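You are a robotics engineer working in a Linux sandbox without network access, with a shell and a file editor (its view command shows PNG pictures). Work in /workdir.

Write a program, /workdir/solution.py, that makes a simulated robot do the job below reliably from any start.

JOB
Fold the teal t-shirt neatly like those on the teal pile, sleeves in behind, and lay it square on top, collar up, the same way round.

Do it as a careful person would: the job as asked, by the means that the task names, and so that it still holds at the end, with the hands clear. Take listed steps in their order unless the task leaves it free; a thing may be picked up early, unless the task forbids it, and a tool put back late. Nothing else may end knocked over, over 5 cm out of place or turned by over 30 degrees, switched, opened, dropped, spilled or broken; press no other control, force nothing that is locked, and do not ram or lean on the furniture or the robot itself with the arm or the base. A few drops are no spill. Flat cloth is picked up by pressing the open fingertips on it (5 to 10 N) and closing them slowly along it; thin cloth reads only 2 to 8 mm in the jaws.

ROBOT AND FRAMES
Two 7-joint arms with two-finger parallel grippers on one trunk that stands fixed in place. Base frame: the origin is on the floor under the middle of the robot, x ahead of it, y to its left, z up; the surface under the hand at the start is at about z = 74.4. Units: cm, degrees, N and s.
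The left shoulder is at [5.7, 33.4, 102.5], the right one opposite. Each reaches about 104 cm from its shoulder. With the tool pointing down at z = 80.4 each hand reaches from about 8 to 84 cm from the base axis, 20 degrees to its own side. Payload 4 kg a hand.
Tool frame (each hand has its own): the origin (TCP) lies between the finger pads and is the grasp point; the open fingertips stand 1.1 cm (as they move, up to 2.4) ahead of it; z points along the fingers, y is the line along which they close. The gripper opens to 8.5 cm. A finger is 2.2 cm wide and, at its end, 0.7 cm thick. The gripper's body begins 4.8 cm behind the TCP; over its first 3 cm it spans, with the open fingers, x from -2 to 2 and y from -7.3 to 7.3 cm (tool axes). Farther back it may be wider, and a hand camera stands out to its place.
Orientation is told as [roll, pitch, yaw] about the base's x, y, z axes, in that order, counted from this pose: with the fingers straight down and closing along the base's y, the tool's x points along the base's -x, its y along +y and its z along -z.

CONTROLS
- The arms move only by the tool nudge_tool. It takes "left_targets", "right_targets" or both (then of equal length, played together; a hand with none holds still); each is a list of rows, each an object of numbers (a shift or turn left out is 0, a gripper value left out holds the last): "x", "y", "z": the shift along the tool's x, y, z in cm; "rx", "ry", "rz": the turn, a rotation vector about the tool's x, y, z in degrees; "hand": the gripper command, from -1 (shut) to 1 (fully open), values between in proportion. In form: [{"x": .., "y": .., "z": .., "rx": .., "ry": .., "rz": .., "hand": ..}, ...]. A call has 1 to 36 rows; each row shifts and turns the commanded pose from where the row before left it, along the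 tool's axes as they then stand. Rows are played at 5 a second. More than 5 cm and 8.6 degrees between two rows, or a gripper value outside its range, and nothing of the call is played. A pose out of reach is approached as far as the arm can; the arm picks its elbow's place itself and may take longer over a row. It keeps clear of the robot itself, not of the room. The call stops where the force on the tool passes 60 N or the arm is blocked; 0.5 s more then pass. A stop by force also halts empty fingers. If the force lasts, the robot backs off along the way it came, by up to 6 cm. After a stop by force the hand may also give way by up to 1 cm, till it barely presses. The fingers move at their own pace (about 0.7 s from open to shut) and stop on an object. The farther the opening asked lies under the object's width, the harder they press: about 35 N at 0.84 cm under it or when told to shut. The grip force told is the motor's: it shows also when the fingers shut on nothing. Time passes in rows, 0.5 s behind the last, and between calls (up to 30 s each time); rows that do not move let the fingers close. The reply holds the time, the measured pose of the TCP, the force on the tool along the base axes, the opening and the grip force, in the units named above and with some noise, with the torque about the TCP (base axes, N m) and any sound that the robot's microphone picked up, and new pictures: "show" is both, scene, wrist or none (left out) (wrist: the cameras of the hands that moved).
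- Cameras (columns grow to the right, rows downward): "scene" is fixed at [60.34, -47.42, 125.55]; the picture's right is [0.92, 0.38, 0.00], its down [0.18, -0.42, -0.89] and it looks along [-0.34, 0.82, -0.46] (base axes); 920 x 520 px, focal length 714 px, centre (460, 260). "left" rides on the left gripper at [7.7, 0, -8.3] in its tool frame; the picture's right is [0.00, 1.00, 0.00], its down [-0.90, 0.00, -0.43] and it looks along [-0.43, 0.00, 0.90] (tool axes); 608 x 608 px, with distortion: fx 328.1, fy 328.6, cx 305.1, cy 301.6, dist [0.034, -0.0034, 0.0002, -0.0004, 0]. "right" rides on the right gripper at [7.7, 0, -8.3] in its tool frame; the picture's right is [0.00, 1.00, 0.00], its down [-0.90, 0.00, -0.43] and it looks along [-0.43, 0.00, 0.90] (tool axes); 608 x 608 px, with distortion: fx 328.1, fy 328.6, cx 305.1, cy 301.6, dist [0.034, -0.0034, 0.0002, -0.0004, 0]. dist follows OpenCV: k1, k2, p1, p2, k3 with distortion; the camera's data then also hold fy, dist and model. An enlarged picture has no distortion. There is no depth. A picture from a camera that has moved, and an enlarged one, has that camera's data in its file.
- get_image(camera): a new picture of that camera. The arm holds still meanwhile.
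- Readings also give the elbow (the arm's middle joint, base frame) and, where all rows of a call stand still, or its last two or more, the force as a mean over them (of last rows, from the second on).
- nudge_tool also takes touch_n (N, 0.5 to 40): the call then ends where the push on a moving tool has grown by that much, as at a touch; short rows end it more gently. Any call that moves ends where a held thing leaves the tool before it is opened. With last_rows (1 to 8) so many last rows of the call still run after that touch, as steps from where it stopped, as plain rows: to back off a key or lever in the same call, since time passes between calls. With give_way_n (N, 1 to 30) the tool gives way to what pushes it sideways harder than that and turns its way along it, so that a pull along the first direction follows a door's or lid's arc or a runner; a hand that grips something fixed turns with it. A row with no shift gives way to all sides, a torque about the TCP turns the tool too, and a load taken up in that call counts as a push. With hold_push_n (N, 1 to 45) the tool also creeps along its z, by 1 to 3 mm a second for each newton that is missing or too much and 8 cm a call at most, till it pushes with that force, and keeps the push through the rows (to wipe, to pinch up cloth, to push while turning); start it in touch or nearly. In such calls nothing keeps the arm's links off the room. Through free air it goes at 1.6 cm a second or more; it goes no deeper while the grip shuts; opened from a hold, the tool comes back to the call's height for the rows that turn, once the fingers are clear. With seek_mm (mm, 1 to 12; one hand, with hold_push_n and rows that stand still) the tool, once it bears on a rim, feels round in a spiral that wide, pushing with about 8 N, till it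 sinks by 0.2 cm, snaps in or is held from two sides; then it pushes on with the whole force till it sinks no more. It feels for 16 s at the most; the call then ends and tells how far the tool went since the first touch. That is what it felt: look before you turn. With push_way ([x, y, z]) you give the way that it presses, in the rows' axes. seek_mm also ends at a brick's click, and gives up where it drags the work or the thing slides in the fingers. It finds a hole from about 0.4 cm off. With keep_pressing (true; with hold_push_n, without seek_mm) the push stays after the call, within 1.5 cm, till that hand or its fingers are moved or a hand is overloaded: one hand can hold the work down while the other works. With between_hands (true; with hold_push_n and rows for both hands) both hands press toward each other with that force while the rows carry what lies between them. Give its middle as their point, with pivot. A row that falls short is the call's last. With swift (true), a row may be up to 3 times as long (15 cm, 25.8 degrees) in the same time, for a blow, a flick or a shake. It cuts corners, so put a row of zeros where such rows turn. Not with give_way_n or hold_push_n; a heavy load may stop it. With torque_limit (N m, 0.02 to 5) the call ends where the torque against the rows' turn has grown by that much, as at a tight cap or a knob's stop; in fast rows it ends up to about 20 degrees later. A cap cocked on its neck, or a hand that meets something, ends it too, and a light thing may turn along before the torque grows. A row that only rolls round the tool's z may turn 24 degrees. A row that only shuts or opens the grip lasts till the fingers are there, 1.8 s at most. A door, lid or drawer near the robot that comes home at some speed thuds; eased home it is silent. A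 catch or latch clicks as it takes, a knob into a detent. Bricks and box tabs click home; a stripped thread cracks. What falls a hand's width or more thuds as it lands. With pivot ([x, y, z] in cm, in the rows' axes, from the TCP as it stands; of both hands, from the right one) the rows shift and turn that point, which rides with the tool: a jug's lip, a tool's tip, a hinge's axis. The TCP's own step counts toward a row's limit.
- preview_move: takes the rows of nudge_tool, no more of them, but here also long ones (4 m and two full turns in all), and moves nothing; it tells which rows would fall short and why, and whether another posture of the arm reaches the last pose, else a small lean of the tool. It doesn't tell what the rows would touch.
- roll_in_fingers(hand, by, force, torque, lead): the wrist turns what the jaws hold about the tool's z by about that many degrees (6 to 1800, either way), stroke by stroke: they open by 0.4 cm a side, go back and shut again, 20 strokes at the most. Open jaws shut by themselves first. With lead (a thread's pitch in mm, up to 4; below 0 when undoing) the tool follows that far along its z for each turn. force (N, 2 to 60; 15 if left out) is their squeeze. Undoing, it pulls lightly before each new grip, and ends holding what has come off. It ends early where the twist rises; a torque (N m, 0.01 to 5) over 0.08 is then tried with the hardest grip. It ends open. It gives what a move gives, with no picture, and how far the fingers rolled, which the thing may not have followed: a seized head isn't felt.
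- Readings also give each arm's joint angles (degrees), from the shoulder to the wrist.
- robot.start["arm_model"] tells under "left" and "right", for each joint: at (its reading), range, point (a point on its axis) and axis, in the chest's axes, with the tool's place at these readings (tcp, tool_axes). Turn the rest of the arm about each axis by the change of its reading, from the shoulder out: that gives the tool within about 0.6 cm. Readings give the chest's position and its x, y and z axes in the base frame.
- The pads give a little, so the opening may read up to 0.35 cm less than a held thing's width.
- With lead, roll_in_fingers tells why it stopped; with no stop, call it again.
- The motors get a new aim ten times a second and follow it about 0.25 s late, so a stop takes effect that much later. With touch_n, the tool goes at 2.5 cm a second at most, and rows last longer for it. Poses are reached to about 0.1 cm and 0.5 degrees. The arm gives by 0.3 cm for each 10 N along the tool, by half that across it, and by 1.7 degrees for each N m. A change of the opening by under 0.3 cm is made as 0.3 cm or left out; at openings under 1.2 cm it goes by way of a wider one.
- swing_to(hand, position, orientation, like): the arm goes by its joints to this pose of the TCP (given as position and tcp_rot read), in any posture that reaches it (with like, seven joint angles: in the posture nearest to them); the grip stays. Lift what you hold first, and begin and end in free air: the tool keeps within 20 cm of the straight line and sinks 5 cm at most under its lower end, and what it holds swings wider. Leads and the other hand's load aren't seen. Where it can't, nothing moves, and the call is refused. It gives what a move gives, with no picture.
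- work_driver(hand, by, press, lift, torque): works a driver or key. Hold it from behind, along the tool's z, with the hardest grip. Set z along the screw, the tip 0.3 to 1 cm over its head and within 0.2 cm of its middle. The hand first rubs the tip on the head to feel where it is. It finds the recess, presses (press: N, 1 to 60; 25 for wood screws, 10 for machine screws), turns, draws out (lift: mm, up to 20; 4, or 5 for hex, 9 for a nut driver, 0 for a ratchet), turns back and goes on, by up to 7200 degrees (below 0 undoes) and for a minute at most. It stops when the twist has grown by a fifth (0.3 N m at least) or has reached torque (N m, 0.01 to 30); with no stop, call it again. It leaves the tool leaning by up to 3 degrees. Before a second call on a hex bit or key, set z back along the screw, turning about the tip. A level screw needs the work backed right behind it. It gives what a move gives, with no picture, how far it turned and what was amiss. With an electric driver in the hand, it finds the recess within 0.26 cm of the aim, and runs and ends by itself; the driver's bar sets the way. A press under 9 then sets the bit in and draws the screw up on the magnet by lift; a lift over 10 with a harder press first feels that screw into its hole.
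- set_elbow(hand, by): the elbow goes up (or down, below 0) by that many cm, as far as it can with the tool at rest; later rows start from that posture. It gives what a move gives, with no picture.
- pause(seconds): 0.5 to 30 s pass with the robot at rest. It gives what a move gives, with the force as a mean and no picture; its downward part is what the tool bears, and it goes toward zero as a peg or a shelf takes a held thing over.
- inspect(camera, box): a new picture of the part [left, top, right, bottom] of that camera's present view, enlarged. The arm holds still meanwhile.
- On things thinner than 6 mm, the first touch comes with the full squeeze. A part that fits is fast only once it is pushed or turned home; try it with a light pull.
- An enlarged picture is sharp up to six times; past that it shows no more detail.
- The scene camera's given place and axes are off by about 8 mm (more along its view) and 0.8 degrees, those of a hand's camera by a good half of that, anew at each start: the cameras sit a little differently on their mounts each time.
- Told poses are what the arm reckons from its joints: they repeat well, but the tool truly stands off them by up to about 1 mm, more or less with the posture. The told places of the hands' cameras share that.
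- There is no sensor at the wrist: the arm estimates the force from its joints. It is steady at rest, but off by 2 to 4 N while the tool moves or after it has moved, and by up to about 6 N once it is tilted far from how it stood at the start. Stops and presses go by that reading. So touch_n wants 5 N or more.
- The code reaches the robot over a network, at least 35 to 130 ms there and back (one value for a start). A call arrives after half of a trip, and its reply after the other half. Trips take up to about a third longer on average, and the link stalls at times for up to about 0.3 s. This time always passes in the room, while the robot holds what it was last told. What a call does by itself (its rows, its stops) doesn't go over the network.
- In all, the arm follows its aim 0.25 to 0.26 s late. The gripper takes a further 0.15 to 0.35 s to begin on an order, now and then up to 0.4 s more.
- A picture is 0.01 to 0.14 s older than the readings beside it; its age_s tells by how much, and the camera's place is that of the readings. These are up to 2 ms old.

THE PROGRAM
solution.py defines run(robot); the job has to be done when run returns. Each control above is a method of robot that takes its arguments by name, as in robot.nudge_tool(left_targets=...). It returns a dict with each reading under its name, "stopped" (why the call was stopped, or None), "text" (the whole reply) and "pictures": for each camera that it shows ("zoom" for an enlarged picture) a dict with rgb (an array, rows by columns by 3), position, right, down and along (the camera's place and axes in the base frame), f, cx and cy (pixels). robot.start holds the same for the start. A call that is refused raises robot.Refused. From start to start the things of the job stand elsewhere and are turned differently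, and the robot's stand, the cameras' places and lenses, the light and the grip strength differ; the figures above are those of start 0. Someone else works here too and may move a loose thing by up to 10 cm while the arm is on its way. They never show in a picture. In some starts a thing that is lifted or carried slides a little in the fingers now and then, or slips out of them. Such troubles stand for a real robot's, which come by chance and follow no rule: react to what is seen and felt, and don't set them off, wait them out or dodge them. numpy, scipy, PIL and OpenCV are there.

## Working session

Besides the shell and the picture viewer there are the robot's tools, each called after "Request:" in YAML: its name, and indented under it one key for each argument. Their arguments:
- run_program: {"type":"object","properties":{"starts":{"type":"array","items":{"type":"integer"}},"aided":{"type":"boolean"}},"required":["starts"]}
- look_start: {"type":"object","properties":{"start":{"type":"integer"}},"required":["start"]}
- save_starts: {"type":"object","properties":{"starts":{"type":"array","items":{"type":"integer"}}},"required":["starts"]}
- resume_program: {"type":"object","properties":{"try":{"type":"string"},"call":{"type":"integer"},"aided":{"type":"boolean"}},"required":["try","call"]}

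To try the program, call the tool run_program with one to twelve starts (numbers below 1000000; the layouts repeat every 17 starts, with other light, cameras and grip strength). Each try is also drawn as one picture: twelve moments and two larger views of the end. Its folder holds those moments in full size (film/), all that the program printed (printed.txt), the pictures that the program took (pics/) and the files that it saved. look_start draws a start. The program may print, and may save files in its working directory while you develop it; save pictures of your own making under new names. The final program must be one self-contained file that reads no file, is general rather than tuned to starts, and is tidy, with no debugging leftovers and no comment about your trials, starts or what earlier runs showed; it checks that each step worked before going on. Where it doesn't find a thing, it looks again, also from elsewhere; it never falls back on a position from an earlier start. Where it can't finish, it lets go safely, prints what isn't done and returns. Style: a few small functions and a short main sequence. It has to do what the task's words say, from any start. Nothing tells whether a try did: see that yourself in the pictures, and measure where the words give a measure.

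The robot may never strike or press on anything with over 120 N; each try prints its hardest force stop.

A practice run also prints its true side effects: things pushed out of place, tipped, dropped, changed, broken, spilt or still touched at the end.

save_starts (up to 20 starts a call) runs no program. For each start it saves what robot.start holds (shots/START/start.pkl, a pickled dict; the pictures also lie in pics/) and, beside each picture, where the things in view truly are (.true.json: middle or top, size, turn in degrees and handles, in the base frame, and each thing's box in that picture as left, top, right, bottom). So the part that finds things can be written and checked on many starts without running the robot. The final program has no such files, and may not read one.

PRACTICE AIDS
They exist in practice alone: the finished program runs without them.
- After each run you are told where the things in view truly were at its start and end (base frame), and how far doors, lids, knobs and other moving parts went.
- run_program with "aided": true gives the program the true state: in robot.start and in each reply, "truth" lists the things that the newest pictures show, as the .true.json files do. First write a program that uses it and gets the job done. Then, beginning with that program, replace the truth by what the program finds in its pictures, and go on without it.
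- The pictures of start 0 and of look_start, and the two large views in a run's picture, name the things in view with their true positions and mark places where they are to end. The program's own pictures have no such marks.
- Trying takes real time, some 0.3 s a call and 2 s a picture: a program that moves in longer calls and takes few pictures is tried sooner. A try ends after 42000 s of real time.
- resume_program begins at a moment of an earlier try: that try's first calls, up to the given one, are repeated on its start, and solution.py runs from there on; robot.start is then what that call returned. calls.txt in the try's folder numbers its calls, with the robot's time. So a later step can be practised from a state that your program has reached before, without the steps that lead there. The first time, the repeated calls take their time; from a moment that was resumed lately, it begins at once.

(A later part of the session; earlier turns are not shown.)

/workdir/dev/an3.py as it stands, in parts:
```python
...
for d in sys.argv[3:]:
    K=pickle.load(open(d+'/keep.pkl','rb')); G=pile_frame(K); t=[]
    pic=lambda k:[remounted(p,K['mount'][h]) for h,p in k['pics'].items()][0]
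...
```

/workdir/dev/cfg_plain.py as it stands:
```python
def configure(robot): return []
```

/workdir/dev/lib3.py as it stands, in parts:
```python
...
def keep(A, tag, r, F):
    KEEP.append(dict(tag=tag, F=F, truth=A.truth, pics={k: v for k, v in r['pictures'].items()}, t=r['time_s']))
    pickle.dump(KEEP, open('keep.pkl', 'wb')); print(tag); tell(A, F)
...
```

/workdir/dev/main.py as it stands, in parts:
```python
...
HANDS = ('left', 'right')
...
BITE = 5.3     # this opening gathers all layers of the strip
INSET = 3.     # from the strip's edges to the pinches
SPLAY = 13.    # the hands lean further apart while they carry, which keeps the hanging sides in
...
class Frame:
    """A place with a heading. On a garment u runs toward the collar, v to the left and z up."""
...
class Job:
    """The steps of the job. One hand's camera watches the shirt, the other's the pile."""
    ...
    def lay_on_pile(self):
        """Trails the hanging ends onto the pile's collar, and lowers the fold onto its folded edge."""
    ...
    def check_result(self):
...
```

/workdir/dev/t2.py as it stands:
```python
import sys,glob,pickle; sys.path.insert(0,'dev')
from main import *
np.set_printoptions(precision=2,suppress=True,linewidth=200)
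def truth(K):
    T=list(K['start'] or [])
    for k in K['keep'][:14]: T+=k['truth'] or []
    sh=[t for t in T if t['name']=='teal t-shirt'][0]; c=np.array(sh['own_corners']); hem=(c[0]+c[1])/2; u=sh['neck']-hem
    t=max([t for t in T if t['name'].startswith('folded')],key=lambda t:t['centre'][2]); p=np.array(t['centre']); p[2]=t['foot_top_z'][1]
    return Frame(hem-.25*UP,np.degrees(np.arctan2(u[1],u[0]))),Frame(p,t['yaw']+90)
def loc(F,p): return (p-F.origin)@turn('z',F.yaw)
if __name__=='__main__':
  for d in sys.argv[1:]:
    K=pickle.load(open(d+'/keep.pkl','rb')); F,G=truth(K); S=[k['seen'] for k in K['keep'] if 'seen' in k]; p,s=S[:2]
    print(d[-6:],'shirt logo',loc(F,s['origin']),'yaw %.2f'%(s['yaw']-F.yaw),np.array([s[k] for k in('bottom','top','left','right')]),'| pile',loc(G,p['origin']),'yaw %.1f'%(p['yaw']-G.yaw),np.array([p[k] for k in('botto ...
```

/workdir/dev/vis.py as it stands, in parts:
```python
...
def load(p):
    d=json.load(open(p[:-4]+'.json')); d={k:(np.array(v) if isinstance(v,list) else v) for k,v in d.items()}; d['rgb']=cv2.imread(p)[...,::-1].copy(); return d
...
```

View /workdir/pics/m.png

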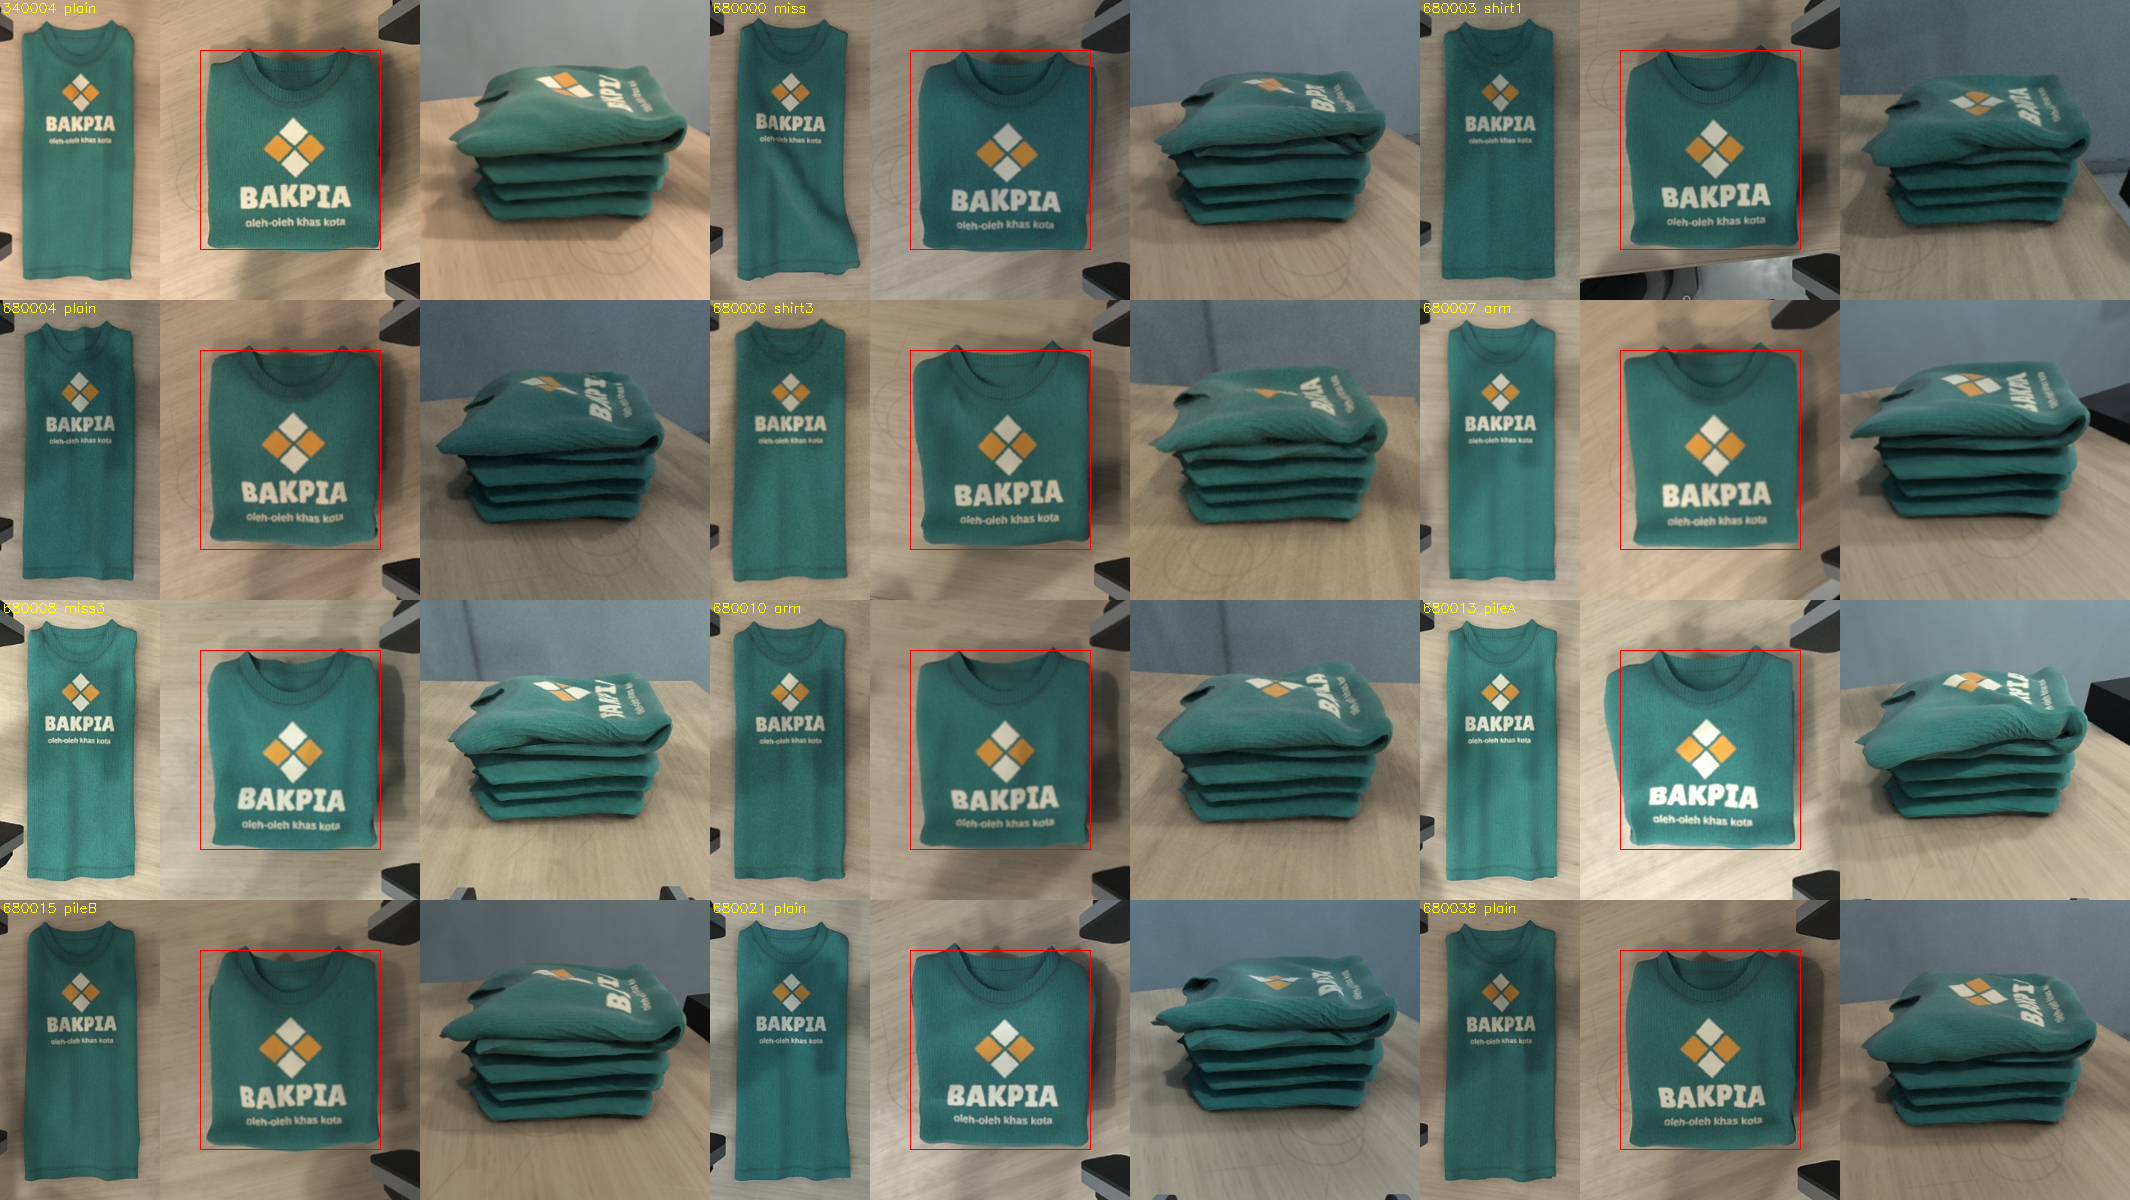

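```bash
cd /workdir && ls runs/017_start680013/film runs/017_start680013; grep -n "lift_by_middle\|follow_pile\|lay_on_pile" runs/017_start680013/log.txt runs/016_start340014/log.txt | cut -d: -f3- | cut -c1-230; tail -22 runs/016_start340014/calls.txt | cut -c1-150; cat dev/mont.py
```

```text
runs/017_start680013:
calls.txt
film
film.png
keep.pkl
log.txt
pics
printed.txt
solution.py

runs/017_start680013/film:
00_0s.png
01_25s.png
02_38s.png
03_44s.png
04_60s.png
05_75s.png
06_86s.png
07_101s.png
08_119s.png
09_125s.png
10_141s.png
11_152s.png
lay_on_pile>lift_by_middle>take>go       t=118.5 l [46.91, 22.54, 84.92] [0.0, 44.8, 107.7] F[-0.1, 2.3, 1.5] w5.32 g0 | r [50.75, 10.93, 85.17] [0.2, 30.1, -72.4] F[0.7, 0.4, 1.4] w5.32 g0 | 
lay_on_pile>lift_by_middle>take>go       t=120.8 l [46.98, 22.39, 76.73] [0.0, 44.8, 107.7] F[0.4, 0.5, 2.2] w5.32 g0 | r [50.49, 10.97, 76.78] [-0.3, 30.0, -72.7] F[1.5, 0.0, 2.1] w5.32 g0 | 
lay_on_pile>lift_by_middle>take>pinch    t=125.2 l [47.0, 22.28, 76.35] [-0.3, 45.2, 107.5] F[1.2, -1.4, 8.0] w0.68 g16 | r [50.54, 10.91, 76.42] [0.0, 29.9, -72.3] F[0.6, 1.1, 7.5] w0.76 g16 | 
lay_on_pile>lift_by_middle>go            t=128.3 l [50.78, 24.0, 101.32] [0.7, 57.8, 108.3] F[2.5, 1.0, -2.5] w0.64 g17 | r [54.61, 11.64, 101.49] [-0.7, 42.8, -72.8] F[2.1, 1.3, 2.4] w0.72 g16 | 
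lay_on_pile>follow_pile>go               t=133.1 l [66.51, -28.35, 102.07] [-18.6, 56.4, 69.1] F[1.0, 2.5, -2.0] w0.64 g16 | r [62.82, -40.72, 102.15] [0.0, 43.4, -110.4] F[1.9, -0.6, 1.8] w0.72 g16 | 
lay_on_pile>go                           t=140.1 l [43.22, -15.11, 83.36] [-0.2, 45.0, 69.3] F[1.3, 0.3, -0.6] w0.64 g16 | r [39.0, -26.82, 83.64] [0.2, 30.0, -110.2] F[3.2, 0.1, 3.0] w0.72 g16 | 
lay_on_pile>release                      t=141.2 l [43.2, -15.1, 83.36] [-0.2, 45.0, 69.3] F[1.9, 1.5, -1.0] w3.00 g0 | r [38.93, -26.78, 83.55] [0.1, 30.0, -110.2] F[2.0, -0.4, 1.2] w3.00 g0 | 
lay_on_pile>release>go                   t=144.0 l [44.37, 0.27, 95.94] [-0.3, 44.9, 69.3] F[1.1, -0.1, -0.2] w3.04 g0 | r [38.04, -41.1, 96.87] [0.2, 30.1, -110.2] F[1.1, 0.3, 1.2] w3.00 g0 | 
lay_on_pile>measure>measure>go_to_look   t=96.8 l [58.1, -3.11, 103.18] [0.0, 25.5, 86.9] F[0.4, 0.4, -1.0] w8.52 g0 | r [38.73, -53.85, 100.71] [-0.1, 25.6, -79.9] F[-1.2, -1.0, -1.1] w8.52 g0 | 
lay_on_pile>lift_by_middle>take>go       t=102.5 l [54.45, -2.77, 85.32] [-0.2, 45.2, 86.1] F[-0.6, 1.6, -2.0] w5.33 g0 | r [53.83, -14.68, 85.34] [0.5, 29.9, -93.1] F[-1.1, 0.4, 1.0] w5.33 g0 | 
lay_on_pile>lift_by_middle>take>go       t=104.0 l [54.56, -2.67, 76.95] [0.1, 45.3, 86.7] F[-1.0, 2.1, -1.1] w5.33 g0 | r [53.82, -14.62, 77.3] [-0.1, 30.1, -93.5] F[-1.8, 0.4, -1.6] w5.33 g0 | 
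lay_on_pile>lift_by_middle>take>pinch    t=112.8 l [54.68, -2.89, 76.51] [-0.2, 45.2, 86.5] F[0.2, 0.8, 7.5] w0.60 g16 | r [53.85, -14.79, 76.7] [-0.3, 30.2, -93.8] F[-0.5, -0.2, 8.1] w0.65 g16 | 
lay_on_pile>lift_by_middle>go            t=115.8 l [58.46, -2.58, 101.17] [0.2, 57.7, 86.8] F[0.2, -2.8, -3.6] w0.53 g33 | r [57.64, -15.17, 101.72] [0.2, 42.6, -93.0] F[-2.7, -0.4, -2.0] w0.60 g15 | 
lay_on_pile>follow_pile>go               t=119.7 l [48.36, -38.75, 102.27] [0.3, 58.0, 100.5] F[1.2, 0.1, -3.3] w0.53 g34 | r [50.43, -51.43, 102.37] [5.3, 43.1, -82.3] F[-3.7, -0.5, -1.1] w0.60 g15 | 
lay_on_pile>go                           t=125.3 l [29.25, -42.72, 83.61] [-0.2, 45.0, 100.3] F[1.8, 1.9, -0.2] w0.53 g34 | r [31.48, -54.77, 83.76] [0.3, 29.8, -79.1] F[-0.1, 0.4, 0.9] w0.60 g15 | 
lay_on_pile>release                      t=127.4 l [29.24, -42.76, 83.55] [-0.1, 45.0, 100.3] F[0.9, 0.9, 0.9] w3.00 g0 | r [31.43, -54.96, 83.64] [0.3, 29.9, -79.1] F[-1.2, -0.2, 1.0] w3.00 g0 | 
lay_on_pile>release>go                   t=130.0 l [28.59, -27.29, 96.11] [-0.2, 45.1, 100.3] F[2.1, 2.3, -1.4] w3.05 g0 | r [31.95, -69.38, 97.1] [0.4, 29.9, -79.1] F[-1.5, 0.1, -0.9] w3.00 g0 | 
64 96.8 s pause
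65 96.8 s get_image
66 98.4 s nudge_tool
67 99.5 s pause
68 99.5 s get_image
69 102.5 s nudge_tool
70 102.6 s get_image
71 102.7 s get_image
72 104.0 s nudge_tool
73 112.8 s nudge_tool
74 115.8 s nudge_tool
75 119.7 s nudge_tool
76 119.7 s get_image
77 125.3 s nudge_tool
78 127.4 s nudge_tool
79 130.0 s nudge_tool
80 132.1 s nudge_tool
81 133.2 s pause
82 133.2 s get_image
83 136.8 s nudge_tool
84 137.9 s pause
85 137.9 s get_image
import sys,cv2,numpy as np,glob
# usage: mont.py out cols height files...
out,cols,H=sys.argv[1],int(sys.argv[2]),int(sys.argv[3]); ims=[]
for f in sys.argv[4:]:
    im=cv2.imread(f); im=cv2.resize(im,(int(im.shape[1]*H/im.shape[0]),H),interpolation=cv2.INTER_AREA)
    cv2.putText(im,'/'.join(f.split('/')[-3::2]) if len(set(x.split('/')[1] for x in sys.argv[4:] if '/' in x))>1 else f.split('/')[-1],(4,16),0,.5,(0,255,255),1); ims.append(im)
rows=[np.hstack(ims[i:i+cols]) for i in range(0,len(ims),cols)]
W=max(r.shape[1] for r in rows)
cv2.imwrite(out,np.vstack([np.pad(r,((0,0),(0,W-r.shape[1]),(0,0))) for r in rows]))
```

```bash
cd /workdir && cat > dev/mkres.py <<'E'
# usage: mkres.py rundir "NAME=value;..." [old=>new ...]   builds a solution.py that resumes at the cross fold
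import sys,pickle,numpy as np
K=pickle.load(open(sys.argv[1]+'/keep.pkl','rb'))
seen=[k['seen'] for k in K['keep'] if 'seen' in k]
sh,pl=seen[5],seen[3]
s=open('dev/main.py').read()
for r in sys.argv[3:]:
    a,b=r.split('=>'); assert a in s,a; s=s.replace(a,b)
s+=open('dev/hook.py').read()+f'''
def configure(robot): return [{sys.argv[2]!r}]
def _run(robot):
    job=Job(robot); job.shirt_hand,job.pile_hand=HANDS; job.table={float(K['table'])}
    job.arms.mount={{h:np.array(m) for h,m in { {h:list(map(float,m)) for h,m in K['mount'].items()} }.items()}}
    job.shirt=Frame({sh['origin'].tolist()},{float(sh['yaw'])}); job.pile=Frame({pl['origin'].tolist()},{float(pl['yaw'])})
    job.lay_on_pile()
    with suppress(Trouble): job.check_result()
'''
open('solution.py','w').write(s)
E
sed -n 58,64p runs/016_start340014/calls.txt; sed -n 58,64p runs/017_start680013/calls.txt; python3 dev/mkres.py runs/017_start680013 base
```

```text
58 86.9 s nudge_tool
59 90.2 s nudge_tool
60 93.1 s nudge_tool
61 94.1 s pause
62 94.2 s get_image
63 95.7 s nudge_tool
64 96.8 s pause
58 102.9 s nudge_tool
59 105.6 s nudge_tool
60 109.4 s nudge_tool
61 110.5 s pause
62 110.5 s get_image
63 111.4 s nudge_tool
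64 112.5 s pause
```

Request:
resume_program:
  try: "017_start680013"
  call: 61

```text
start 680013: the program ran to its end; ended at 148 s after 23 calls; force stops 0; side effects: none; picture: runs/018_start680013/film.png
truly, at the start (base frame, cm): teal t-shirt middle [50.8, 16.8, 73.7], its own corners (two of the hem, then the upper outer ends) [[26.8, 25.1, 73.7], [35.8, -3.7, 73.7], [67.3, -2.2, 73.8], [53.6, 41.8, 73.8]], the middle of its top edge [68.0, 22.2, 73.7], 100% lying open; folded teal t-shirt middle [48.1, -23.4, 78.6], turned -111.0 degrees; folded teal t-shirt middle [47.4, -24.1, 76.5], turned -110.0 degrees; folded teal t-shirt middle [48.1, -23.7, 74.5], turned -112.0 degrees
truly, at the end (base frame, cm): teal t-shirt middle [47.3, -22.7, 81.1], its own corners (two of the hem, then the upper outer ends) [[56.6, -21.5, 80.3], [52.8, -26.6, 80.8], [51.9, -20.1, 81.6], [50.5, -26.1, 80.8]], the middle of its top edge [56.9, -26.0, 79.8], 28% lying open; folded teal t-shirt middle [48.1, -23.4, 78.6], turned -111.0 degrees; folded teal t-shirt middle [48.1, -23.7, 74.5], turned -112.0 degrees; folded teal t-shirt middle [47.4, -24.1, 76.5], turned -110.0 degrees
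```

```bash
cd /workdir && python3 dev/mkres.py runs/017_start680013 slack.45 "half -= .15=>half -= .45" "half + .35=>half + .65"
```

```text
(no output)
```

Request:
resume_program:
  try: "017_start680013"
  call: 61

```text
start 680013: the program ran to its end; ended at 147 s after 23 calls; force stops 0; side effects: none; picture: runs/019_start680013/film.png
truly, at the start (base frame, cm): teal t-shirt middle [50.8, 16.8, 73.7], its own corners (two of the hem, then the upper outer ends) [[26.8, 25.1, 73.7], [35.8, -3.7, 73.7], [67.3, -2.2, 73.8], [53.6, 41.8, 73.8]], the middle of its top edge [68.0, 22.2, 73.7], 100% lying open; folded teal t-shirt middle [48.1, -23.4, 78.6], turned -111.0 degrees; folded teal t-shirt middle [47.4, -24.1, 76.5], turned -110.0 degrees; folded teal t-shirt middle [48.1, -23.7, 74.5], turned -112.0 degrees
truly, at the end (base frame, cm): teal t-shirt middle [47.1, -22.9, 81.0], its own corners (two of the hem, then the upper outer ends) [[57.3, -21.7, 80.3], [51.9, -27.6, 81.0], [52.1, -20.5, 80.9], [49.0, -27.8, 81.9]], the middle of its top edge [56.9, -26.4, 79.8], 29% lying open; folded teal t-shirt middle [48.1, -23.4, 78.6], turned -111.0 degrees; folded teal t-shirt middle [48.1, -23.7, 74.5], turned -112.0 degrees; folded teal t-shirt middle [47.4, -24.1, 76.5], turned -110.0 degrees
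```

```bash
cd /workdir && python3 dev/mkres.py runs/017_start680013 splay22slack.45 "SPLAY = 13.=>SPLAY = 22." "half -= .15=>half -= .45" "half + .35=>half + .65"
```

```text
(no output)
```

Request:
resume_program:
  try: "017_start680013"
  call: 61

```text
start 680013: the program ran to its end; ended at 152 s after 23 calls; force stops 0; side effects: none; picture: runs/020_start680013/film.png
truly, at the start (base frame, cm): teal t-shirt middle [50.8, 16.8, 73.7], its own corners (two of the hem, then the upper outer ends) [[26.8, 25.1, 73.7], [35.8, -3.7, 73.7], [67.3, -2.2, 73.8], [53.6, 41.8, 73.8]], the middle of its top edge [68.0, 22.2, 73.7], 100% lying open; folded teal t-shirt middle [48.1, -23.4, 78.6], turned -111.0 degrees; folded teal t-shirt middle [47.4, -24.1, 76.5], turned -110.0 degrees; folded teal t-shirt middle [48.1, -23.7, 74.5], turned -112.0 degrees
truly, at the end (base frame, cm): teal t-shirt middle [47.3, -22.7, 81.2], its own corners (two of the hem, then the upper outer ends) [[56.5, -22.3, 80.6], [52.9, -25.8, 80.6], [52.7, -21.5, 81.9], [51.2, -24.0, 80.7]], the middle of its top edge [56.7, -26.3, 79.8], 28% lying open; folded teal t-shirt middle [48.1, -23.4, 78.6], turned -111.0 degrees; folded teal t-shirt middle [48.1, -23.7, 74.5], turned -112.0 degrees; folded teal t-shirt middle [47.4, -24.1, 76.5], turned -110.0 degrees
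```

```bash
cd /workdir && python3 dev/mkres.py runs/017_start680013 inset3.7 "INSET = 3. =>INSET = 3.7"
```

```text
(no output)
```

Request:
resume_program:
  try: "017_start680013"
  call: 61

```text
start 680013: the program ran to its end; ended at 150 s after 23 calls; force stops 0; side effects: none; picture: runs/021_start680013/film.png
truly, at the start (base frame, cm): teal t-shirt middle [50.8, 16.8, 73.7], its own corners (two of the hem, then the upper outer ends) [[26.8, 25.1, 73.7], [35.8, -3.7, 73.7], [67.3, -2.2, 73.8], [53.6, 41.8, 73.8]], the middle of its top edge [68.0, 22.2, 73.7], 100% lying open; folded teal t-shirt middle [48.1, -23.4, 78.6], turned -111.0 degrees; folded teal t-shirt middle [47.4, -24.1, 76.5], turned -110.0 degrees; folded teal t-shirt middle [48.1, -23.7, 74.5], turned -112.0 degrees
truly, at the end (base frame, cm): teal t-shirt middle [47.3, -22.9, 80.9], its own corners (two of the hem, then the upper outer ends) [[56.6, -21.5, 81.2], [53.0, -28.8, 80.5], [52.1, -20.3, 81.0], [49.8, -27.8, 81.2]], the middle of its top edge [57.0, -26.5, 79.8], 29% lying open; folded teal t-shirt middle [48.1, -23.4, 78.6], turned -111.0 degrees; folded teal t-shirt middle [47.4, -24.1, 76.5], turned -110.0 degrees; folded teal t-shirt middle [48.1, -23.7, 74.5], turned -112.0 degrees
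```

```bash
cd /workdir && python3 dev/an3.py pics/m.png 2 runs/018* runs/019* runs/02*
```

```text
680013 base strip 16.5 16.7 16.6 16.5 16.0 off -0.2 | a -10.0..10.3 v -8.8..9.9 w 16.9 17.0 17.9 18.3 fill 0.88 logo [-0.2  0.2] yaw 3.4 w0.68 w0.72
680013 slack.45 strip 16.6 16.7 16.6 16.4 16.1 off -0.2 | a -10.1..10.3 v -8.7..9.4 w 16.7 16.9 17.5 17.7 fill 0.91 logo [-0.4  0.1] yaw 2.1 w0.60 w0.68
680013 splay22slack.45 strip 16.6 16.7 16.6 16.4 16.1 off -0.2 | a -10.2..10.2 v -8.4..9.2 w 16.9 16.8 17.5 17.6 fill 0.90 logo [0.  0.3] yaw 0.6 w0.60 w0.72
680013 inset3.7 strip 16.6 16.7 16.6 16.4 16.1 off -0.2 | a -10.0..10.4 v -8.8..9.4 w 16.8 16.8 17.2 17.6 fill 0.90 logo [-0.1 -0. ] yaw 2.2 w0.72 w0.68
```

View /workdir/pics/m.png

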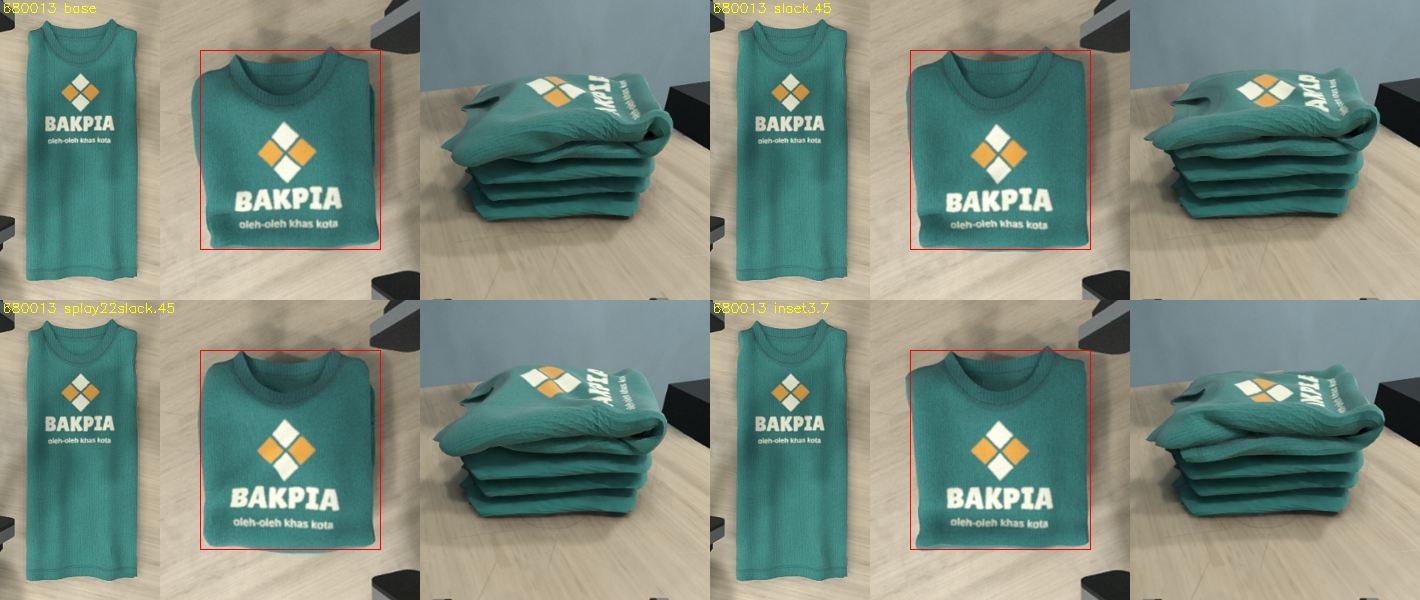

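```bash
cd /workdir && cp dev/main.py dev/main_017.py && python3 - <<'E'
s=open('dev/main.py').read()
for a,b in (("INSET = 3.     #","INSET = 3.5    #"),("SPLAY = 13.","SPLAY = 15."),("half -= .15","half -= .4"),("half + .35","half + .6")):
    assert a in s; s=s.replace(a,b)
open('dev/main.py','w').write(s)
E
cat dev/main.py dev/hook.py dev/cfg_plain.py > solution.py
```

```text
(no output)
```

Request:
run_program:
  starts: [850001,850002,850005,850007,850008,850009,850011,850012,850014,850016,340014,340011]

```text
start 850001: the program ran to its end; ended at 140 s after 85 calls; force stops 0; side effects: none; picture: runs/022_start850001/film.png
truly, at the start (base frame, cm): teal t-shirt middle [50.8, 3.5, 73.4], its own corners (two of the hem, then the upper outer ends) [[30.2, 18.5, 73.4], [30.4, -11.6, 73.5], [61.0, -19.5, 73.5], [60.8, 26.6, 73.5]], the middle of its top edge [68.8, 3.6, 73.4], 100% lying open; folded teal t-shirt middle [49.8, -38.8, 78.3], turned -83.0 degrees; folded teal t-shirt middle [49.8, -39.2, 76.2], turned -82.0 degrees; folded teal t-shirt middle [50.3, -38.5, 74.2], turned -84.0 degrees
truly, at the end (base frame, cm): teal t-shirt middle [49.2, -39.0, 80.8], its own corners (two of the hem, then the upper outer ends) [[56.7, -33.0, 80.1], [55.5, -41.6, 81.2], [53.5, -36.4, 81.0], [53.9, -40.8, 80.8]], the middle of its top edge [59.1, -38.1, 79.5], 29% lying open; folded teal t-shirt middle [49.8, -38.8, 78.3], turned -83.0 degrees; folded teal t-shirt middle [50.3, -38.5, 74.2], turned -84.0 degrees; folded teal t-shirt middle [49.8, -39.2, 76.2], turned -82.0 degrees
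The shirt lies folded on the pile.

start 850002: the program ran to its end; ended at 151 s after 85 calls; force stops 0; side effects: none; picture: runs/022_start850002/film.png
truly, at the start (base frame, cm): teal t-shirt middle [51.3, 14.0, 74.4], its own corners (two of the hem, then the upper outer ends) [[29.0, 26.1, 74.4], [33.1, -3.7, 74.4], [64.5, -7.4, 74.5], [58.2, 38.2, 74.5]], the middle of its top edge [69.2, 16.5, 74.4], 100% lying open; folded teal t-shirt middle [39.8, -28.4, 79.3], turned -74.0 degrees; folded teal t-shirt middle [39.8, -28.7, 77.2], turned -73.0 degrees; folded teal t-shirt middle [40.2, -28.0, 75.2], turned -75.0 degrees
truly, at the end (base frame, cm): teal t-shirt middle [39.1, -28.9, 81.7], its own corners (two of the hem, then the upper outer ends) [[46.0, -25.7, 82.0], [46.6, -28.9, 81.8], [42.7, -25.1, 82.6], [43.9, -30.7, 81.1]], the middle of its top edge [48.9, -25.9, 80.4], 28% lying open; folded teal t-shirt middle [39.8, -28.4, 79.3], turned -74.0 degrees; folded teal t-shirt middle [40.2, -28.0, 75.2], turned -75.0 degrees; folded teal t-shirt middle [39.8, -28.7, 77.2], turned -73.0 degrees
The shirt lies folded on the pile.

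start 850005: the program ran to its end; ended at 140 s after 85 calls; force stops 0; side effects: none; picture: runs/022_start850005/film.png
truly, at the start (base frame, cm): teal t-shirt middle [52.2, 3.7, 73.8], its own corners (two of the hem, then the upper outer ends) [[29.6, 15.3, 73.8], [34.3, -14.4, 73.8], [65.8, -17.4, 73.9], [58.5, 28.0, 73.9]], the middle of its top edge [70.0, 6.5, 73.8], 100% lying open; folded teal t-shirt middle [46.4, -42.4, 78.7], turned -69.0 degrees; folded teal t-shirt middle [46.5, -42.8, 76.6], turned -68.0 degrees; folded teal t-shirt middle [46.8, -41.9, 74.6], turned -71.0 degrees
truly, at the end (base frame, cm): teal t-shirt middle [45.7, -42.8, 81.2], its own corners (two of the hem, then the upper outer ends) [[52.6, -36.6, 80.1], [52.6, -42.3, 81.0], [50.0, -39.6, 81.9], [51.2, -42.4, 80.9]], the middle of its top edge [54.8, -39.5, 79.8], 28% lying open; folded teal t-shirt middle [46.4, -42.4, 78.7], turned -69.0 degrees; folded teal t-shirt middle [46.5, -42.8, 76.6], turned -68.0 degrees; folded teal t-shirt middle [46.8, -41.9, 74.6], turned -71.0 degrees
The shirt lies folded on the pile.

start 850007: the program ran to its end; ended at 137 s after 85 calls; force stops 0; side effects: none; picture: runs/022_start850007/film.png
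truly, at the start (base frame, cm): teal t-shirt middle [51.3, 8.4, 74.1], its own corners (two of the hem, then the upper outer ends) [[31.0, 23.7, 74.1], [30.6, -6.4, 74.2], [61.1, -14.8, 74.2], [61.7, 31.3, 74.2]], the middle of its top edge [69.3, 8.1, 74.1], 100% lying open; folded teal t-shirt middle [43.4, -35.9, 79.0], turned -127.0 degrees; folded teal t-shirt middle [42.3, -36.1, 76.9], turned -126.0 degrees; folded teal t-shirt middle [43.1, -35.8, 74.9], turned -129.0 degrees
truly, at the end (base frame, cm): teal t-shirt middle [42.2, -35.7, 81.6], its own corners (two of the hem, then the upper outer ends) [[47.5, -39.2, 82.1], [46.6, -40.3, 81.2], [48.5, -36.1, 83.0], [46.6, -37.8, 81.3]], the middle of its top edge [50.2, -41.7, 80.2], 28% lying open; folded teal t-shirt middle [43.4, -35.8, 79.0], turned -127.0 degrees; folded teal t-shirt middle [42.3, -36.1, 76.9], turned -126.0 degrees; folded teal t-shirt middle [43.1, -35.8, 74.9], turned -129.0 degrees
The shirt lies folded on the pile.

start 850008: the program ran to its end; ended at 140 s after 85 calls; force stops 0; side effects: none; picture: runs/022_start850008/film.png
truly, at the start (base frame, cm): teal t-shirt middle [51.9, 2.6, 74.0], its own corners (two of the hem, then the upper outer ends) [[27.5, 9.8, 73.9], [37.7, -18.5, 74.0], [69.2, -15.5, 74.0], [53.5, 27.7, 74.0]], the middle of its top edge [68.8, 8.8, 73.9], 100% lying open; folded teal t-shirt middle [59.0, -36.4, 78.8], turned -82.0 degrees; folded teal t-shirt middle [59.1, -37.1, 76.8], turned -81.0 degrees; folded teal t-shirt middle [59.6, -36.4, 74.7], turned -83.0 degrees
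truly, at the end (base frame, cm): teal t-shirt middle [58.3, -36.5, 81.5], its own corners (two of the hem, then the upper outer ends) [[64.8, -32.6, 81.5], [65.8, -39.7, 81.5], [63.4, -34.8, 81.3], [62.8, -34.3, 80.6]], the middle of its top edge [68.2, -35.5, 80.0], 28% lying open; folded teal t-shirt middle [59.0, -36.4, 78.8], turned -82.0 degrees; folded teal t-shirt middle [59.6, -36.4, 74.7], turned -83.0 degrees; folded teal t-shirt middle [59.1, -37.1, 76.8], turned -81.0 degrees
The shirt lies folded on the pile.

start 850009: the program ran to its end; ended at 156 s after 85 calls; force stops 0; side effects: none; picture: runs/022_start850009/film.png
truly, at the start (base frame, cm): teal t-shirt middle [50.6, 12.6, 75.2], its own corners (two of the hem, then the upper outer ends) [[29.7, 27.1, 75.2], [30.4, -3.0, 75.2], [61.2, -10.2, 75.3], [60.1, 35.8, 75.3]], the middle of its top edge [68.6, 13.0, 75.1], 100% lying open; folded teal t-shirt middle [49.1, -27.7, 80.1], turned -68.0 degrees; folded teal t-shirt middle [49.1, -28.0, 78.0], turned -67.0 degrees; folded teal t-shirt middle [49.4, -27.2, 76.0], turned -70.0 degrees
truly, at the end (base frame, cm): teal t-shirt middle [48.3, -28.2, 82.6], its own corners (two of the hem, then the upper outer ends) [[53.5, -23.3, 83.6], [57.3, -28.8, 82.1], [50.3, -22.8, 83.8], [53.3, -28.4, 82.9]], the middle of its top edge [57.1, -24.6, 81.2], 27% lying open; folded teal t-shirt middle [49.1, -27.7, 80.1], turned -68.0 degrees; folded teal t-shirt middle [49.1, -28.0, 78.0], turned -67.0 degrees; folded teal t-shirt middle [49.4, -27.2, 76.0], turned -70.0 degrees
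The shirt lies folded on the pile.

start 850011: the program ran to its end; ended at 132 s after 85 calls; force stops 0; side effects: none; picture: runs/022_start850011/film.png
truly, at the start (base frame, cm): teal t-shirt middle [45.2, -3.7, 73.5], its own corners (two of the hem, then the upper outer ends) [[24.7, 11.3, 73.5], [24.7, -18.8, 73.6], [55.3, -26.7, 73.6], [55.2, 19.4, 73.6]], the middle of its top edge [63.2, -3.6, 73.5], 100% lying open; folded teal t-shirt middle [36.8, -37.5, 78.4], turned -88.0 degrees; folded teal t-shirt middle [36.8, -37.9, 76.3], turned -87.0 degrees; folded teal t-shirt middle [37.3, -37.3, 74.3], turned -89.0 degrees
truly, at the end (base frame, cm): teal t-shirt middle [36.3, -38.2, 81.0], its own corners (two of the hem, then the upper outer ends) [[43.5, -35.1, 81.4], [42.4, -40.8, 80.6], [42.0, -38.8, 81.4], [40.7, -36.0, 80.4]], the middle of its top edge [46.7, -38.6, 79.5], 28% lying open; folded teal t-shirt middle [36.8, -37.5, 78.4], turned -88.0 degrees; folded teal t-shirt middle [37.3, -37.3, 74.3], turned -89.0 degrees; folded teal t-shirt middle [36.8, -37.9, 76.3], turned -87.0 degrees
The shirt lies folded on the pile.

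start 850012: the program ran to its end; ended at 148 s after 85 calls; force stops 0; side effects: none; picture: runs/022_start850012/film.png
truly, at the start (base frame, cm): teal t-shirt middle [49.3, 14.5, 74.3], its own corners (two of the hem, then the upper outer ends) [[29.8, 30.7, 74.2], [28.0, 0.7, 74.3], [58.0, -9.1, 74.3], [60.8, 36.8, 74.3]], the middle of its top edge [67.3, 13.3, 74.2], 100% lying open; folded teal t-shirt middle [47.8, -29.9, 79.1], turned -57.0 degrees; folded teal t-shirt middle [47.9, -31.1, 77.0], turned -56.0 degrees; folded teal t-shirt middle [48.0, -30.1, 75.0], turned -59.0 degrees
truly, at the end (base frame, cm): teal t-shirt middle [47.1, -30.8, 81.6], its own corners (two of the hem, then the upper outer ends) [[52.3, -24.3, 80.9], [53.5, -28.8, 81.5], [51.7, -28.2, 82.1], [51.2, -28.0, 82.0]], the middle of its top edge [55.4, -25.2, 80.3], 27% lying open; folded teal t-shirt middle [47.8, -29.9, 79.1], turned -57.0 degrees; folded teal t-shirt middle [48.0, -30.1, 75.0], turned -59.0 degrees; folded teal t-shirt middle [47.9, -31.1, 77.0], turned -56.0 degrees
The shirt lies folded on the pile.

start 850014: the program ran to its end; ended at 152 s after 89 calls; force stops 0; side effects: none; picture: runs/022_start850014/film.png
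truly, at the start (base frame, cm): teal t-shirt middle [55.9, -9.3, 73.3], its own corners (two of the hem, then the upper outer ends) [[36.5, 7.2, 73.3], [34.5, -22.9, 73.3], [64.5, -32.9, 73.4], [67.6, 13.0, 73.4]], the middle of its top edge [73.9, -10.5, 73.3], 100% lying open; folded teal t-shirt middle [37.8, -47.2, 78.2], turned -80.0 degrees; folded teal t-shirt middle [38.2, -46.8, 74.1], turned -81.0 degrees
truly, at the end (base frame, cm): teal t-shirt middle [37.4, -47.7, 80.7], its own corners (two of the hem, then the upper outer ends) [[44.4, -43.7, 80.3], [43.4, -48.7, 80.4], [41.4, -44.1, 81.7], [42.7, -47.1, 80.9]], the middle of its top edge [46.9, -46.1, 79.3], 27% lying open; folded teal t-shirt middle [37.8, -47.2, 78.2], turned -80.0 degrees; folded teal t-shirt middle [38.2, -46.8, 74.1], turned -81.0 degrees; folded teal t-shirt middle [37.8, -47.6, 76.1], turned -79.0 degrees
The shirt lies folded on the pile.

start 850016: the program ran to its end; ended at 145 s after 85 calls; force stops 0; side effects: none; picture: runs/022_start850016/film.png
truly, at the start (base frame, cm): teal t-shirt middle [53.3, -6.3, 75.0], its own corners (two of the hem, then the upper outer ends) [[29.3, 2.2, 74.9], [38.1, -26.6, 75.0], [69.7, -25.4, 75.0], [56.3, 18.7, 75.0]], the middle of its top edge [70.6, -1.1, 74.9], 100% lying open; folded teal t-shirt middle [44.2, -49.6, 79.8], turned -70.0 degrees; folded teal t-shirt middle [44.2, -50.0, 77.7], turned -69.0 degrees; folded teal t-shirt middle [44.5, -49.1, 75.7], turned -71.0 degrees
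truly, at the end (base frame, cm): teal t-shirt middle [43.2, -49.8, 82.5], its own corners (two of the hem, then the upper outer ends) [[48.9, -44.4, 83.0], [48.0, -49.1, 81.8], [46.9, -44.8, 83.4], [46.8, -47.4, 81.7]], the middle of its top edge [53.2, -46.2, 81.0], 28% lying open; folded teal t-shirt middle [44.2, -49.6, 79.8], turned -70.0 degrees; folded teal t-shirt middle [44.5, -49.1, 75.7], turned -71.0 degrees; folded teal t-shirt middle [44.2, -50.0, 77.7], turned -69.0 degrees
The shirt lies folded on the pile.

start 340014: the program ran to its end; ended at 143 s after 85 calls; force stops 0; side effects: none; picture: runs/022_start340014/film.png
truly, at the start (base frame, cm): teal t-shirt middle [55.9, -9.3, 74.0], its own corners (two of the hem, then the upper outer ends) [[36.5, 7.2, 73.9], [34.5, -22.9, 74.0], [64.4, -32.9, 74.0], [67.6, 13.0, 74.0]], the middle of its top edge [73.9, -10.5, 73.9], 100% lying open; folded teal t-shirt middle [37.8, -47.2, 78.8], turned -80.0 degrees; folded teal t-shirt middle [37.8, -47.6, 76.7], turned -79.0 degrees; folded teal t-shirt middle [38.2, -46.8, 74.7], turned -81.0 degrees
truly, at the end (base frame, cm): teal t-shirt middle [37.0, -48.1, 81.3], its own corners (two of the hem, then the upper outer ends) [[43.2, -42.2, 80.8], [44.2, -51.3, 80.5], [41.3, -46.3, 82.3], [39.9, -45.9, 80.7]], the middle of its top edge [47.0, -47.4, 80.0], 28% lying open; folded teal t-shirt middle [37.8, -47.2, 78.8], turned -80.0 degrees; folded teal t-shirt middle [37.8, -47.6, 76.7], turned -79.0 degrees; folded teal t-shirt middle [38.2, -46.8, 74.7], turned -81.0 degrees
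The shirt lies folded on the pile.

start 340011: the program ran to its end; ended at 137 s after 85 calls; force stops 0; side effects: none; picture: runs/022_start340011/film.png
truly, at the start (base frame, cm): teal t-shirt middle [45.2, -3.7, 73.6], its own corners (two of the hem, then the upper outer ends) [[24.7, 11.3, 73.5], [24.7, -18.8, 73.6], [55.3, -26.7, 73.6], [55.2, 19.4, 73.6]], the middle of its top edge [63.2, -3.6, 73.5], 100% lying open; folded teal t-shirt middle [36.8, -37.5, 78.4], turned -88.0 degrees; folded teal t-shirt middle [36.8, -37.9, 76.3], turned -87.0 degrees; folded teal t-shirt middle [37.3, -37.3, 74.3], turned -89.0 degrees
truly, at the end (base frame, cm): teal t-shirt middle [36.3, -37.7, 81.1], its own corners (two of the hem, then the upper outer ends) [[43.4, -36.0, 81.2], [41.4, -39.1, 81.2], [41.5, -35.7, 81.7], [40.5, -37.5, 80.4]], the middle of its top edge [46.3, -37.6, 79.6], 27% lying open; folded teal t-shirt middle [36.8, -37.5, 78.4], turned -88.0 degrees; folded teal t-shirt middle [37.3, -37.3, 74.3], turned -89.0 degrees; folded teal t-shirt middle [36.8, -37.9, 76.3], turned -87.0 degrees
The shirt lies folded on the pile.
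```

```bash
cd /workdir && python3 dev/an3.py pics/m.png 3 runs/022*
```

```text
340011  strip 16.5 16.4 16.3 16.4 16.5 off -0.2 | a -9.5..10.5 v -8.4..8.3 w 16.1 16.4 16.2 15.9 fill 0.91 logo [0.8 0.1] yaw -3.6 w0.68 w0.68
340014  strip 17.8 18.0 17.1 16.6 16.4 off 0.5 | a -9.9..10.2 v -9.5..8.2 w 17.2 17.1 17.5 17.2 fill 0.91 logo [ 0.3 -1.1] yaw 0.3 w0.67 w0.67
850001  strip 16.5 16.4 16.5 16.6 16.4 off -0.6 | a -10.0..10.1 v -9.1..9.6 w 16.9 17.3 18.1 18.5 fill 0.89 logo [-0.1 -0.2] yaw 1.3 w0.61 w0.72
850002  strip 16.2 16.3 16.1 16.0 15.7 off -0.5 | a -9.9..10.4 v -8.9..8.7 w 16.2 16.3 16.8 16.9 fill 0.90 logo [-0.  -0.2] yaw 3.3 w0.63 w0.63
850005  strip 16.9 16.7 16.6 16.5 16.8 off 0.1 | a -9.9..9.8 v -8.8..9.5 w 16.2 17.0 17.6 18.0 fill 0.89 logo [-0.2 -0.4] yaw 3.3 w0.56 w0.68
850007  strip 15.6 15.9 15.9 15.9 15.9 off -0.4 | a -10.1..10.1 v -9.6..7.7 w 16.0 16.4 16.7 17.0 fill 0.90 logo [-0.2 -0.3] yaw -2.2 w0.71 w0.71
850008  strip 17.3 17.2 16.8 16.3 16.4 off -0.3 | a -9.8..10.3 v -8.7..8.5 w 17.0 17.0 16.8 17.0 fill 0.92 logo [0.3 0.4] yaw 0.2 w0.72 w0.72
850009  strip 16.9 16.8 16.3 16.1 16.0 off 0.1 | a -9.8..10.0 v -8.7..8.7 w 16.5 16.5 17.3 17.3 fill 0.91 logo [-0.3 -0.3] yaw 1.0 w0.53 w0.69
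850011  strip 16.4 17.0 17.0 16.6 16.5 off 0.4 | a -9.3..10.4 v -9.3..8.5 w 17.4 17.4 17.1 16.8 fill 0.92 logo [ 0.7 -0.8] yaw -2.1 w0.69 w0.63
850012  strip 17.2 17.0 16.7 16.6 16.6 off -0.0 | a -10.0..10.2 v -9.1..8.3 w 16.9 16.9 17.0 16.8 fill 0.90 logo [-0.1 -0.1] yaw 1.4 w0.61 w0.64
850014  strip 16.6 16.5 16.2 16.3 16.5 off -0.2 | a -9.5..10.1 v -9.0..8.9 w 16.4 16.5 17.3 17.7 fill 0.89 logo [ 0.4 -0.6] yaw 1.6 w0.48 w0.61
850016  strip 15.2 15.9 16.1 16.4 16.4 off -0.1 | a -10.1..10.4 v -8.6..8.9 w 16.1 16.5 16.9 17.5 fill 0.90 logo [ 0.4 -0.2] yaw 2.3 w0.67 w0.52
```

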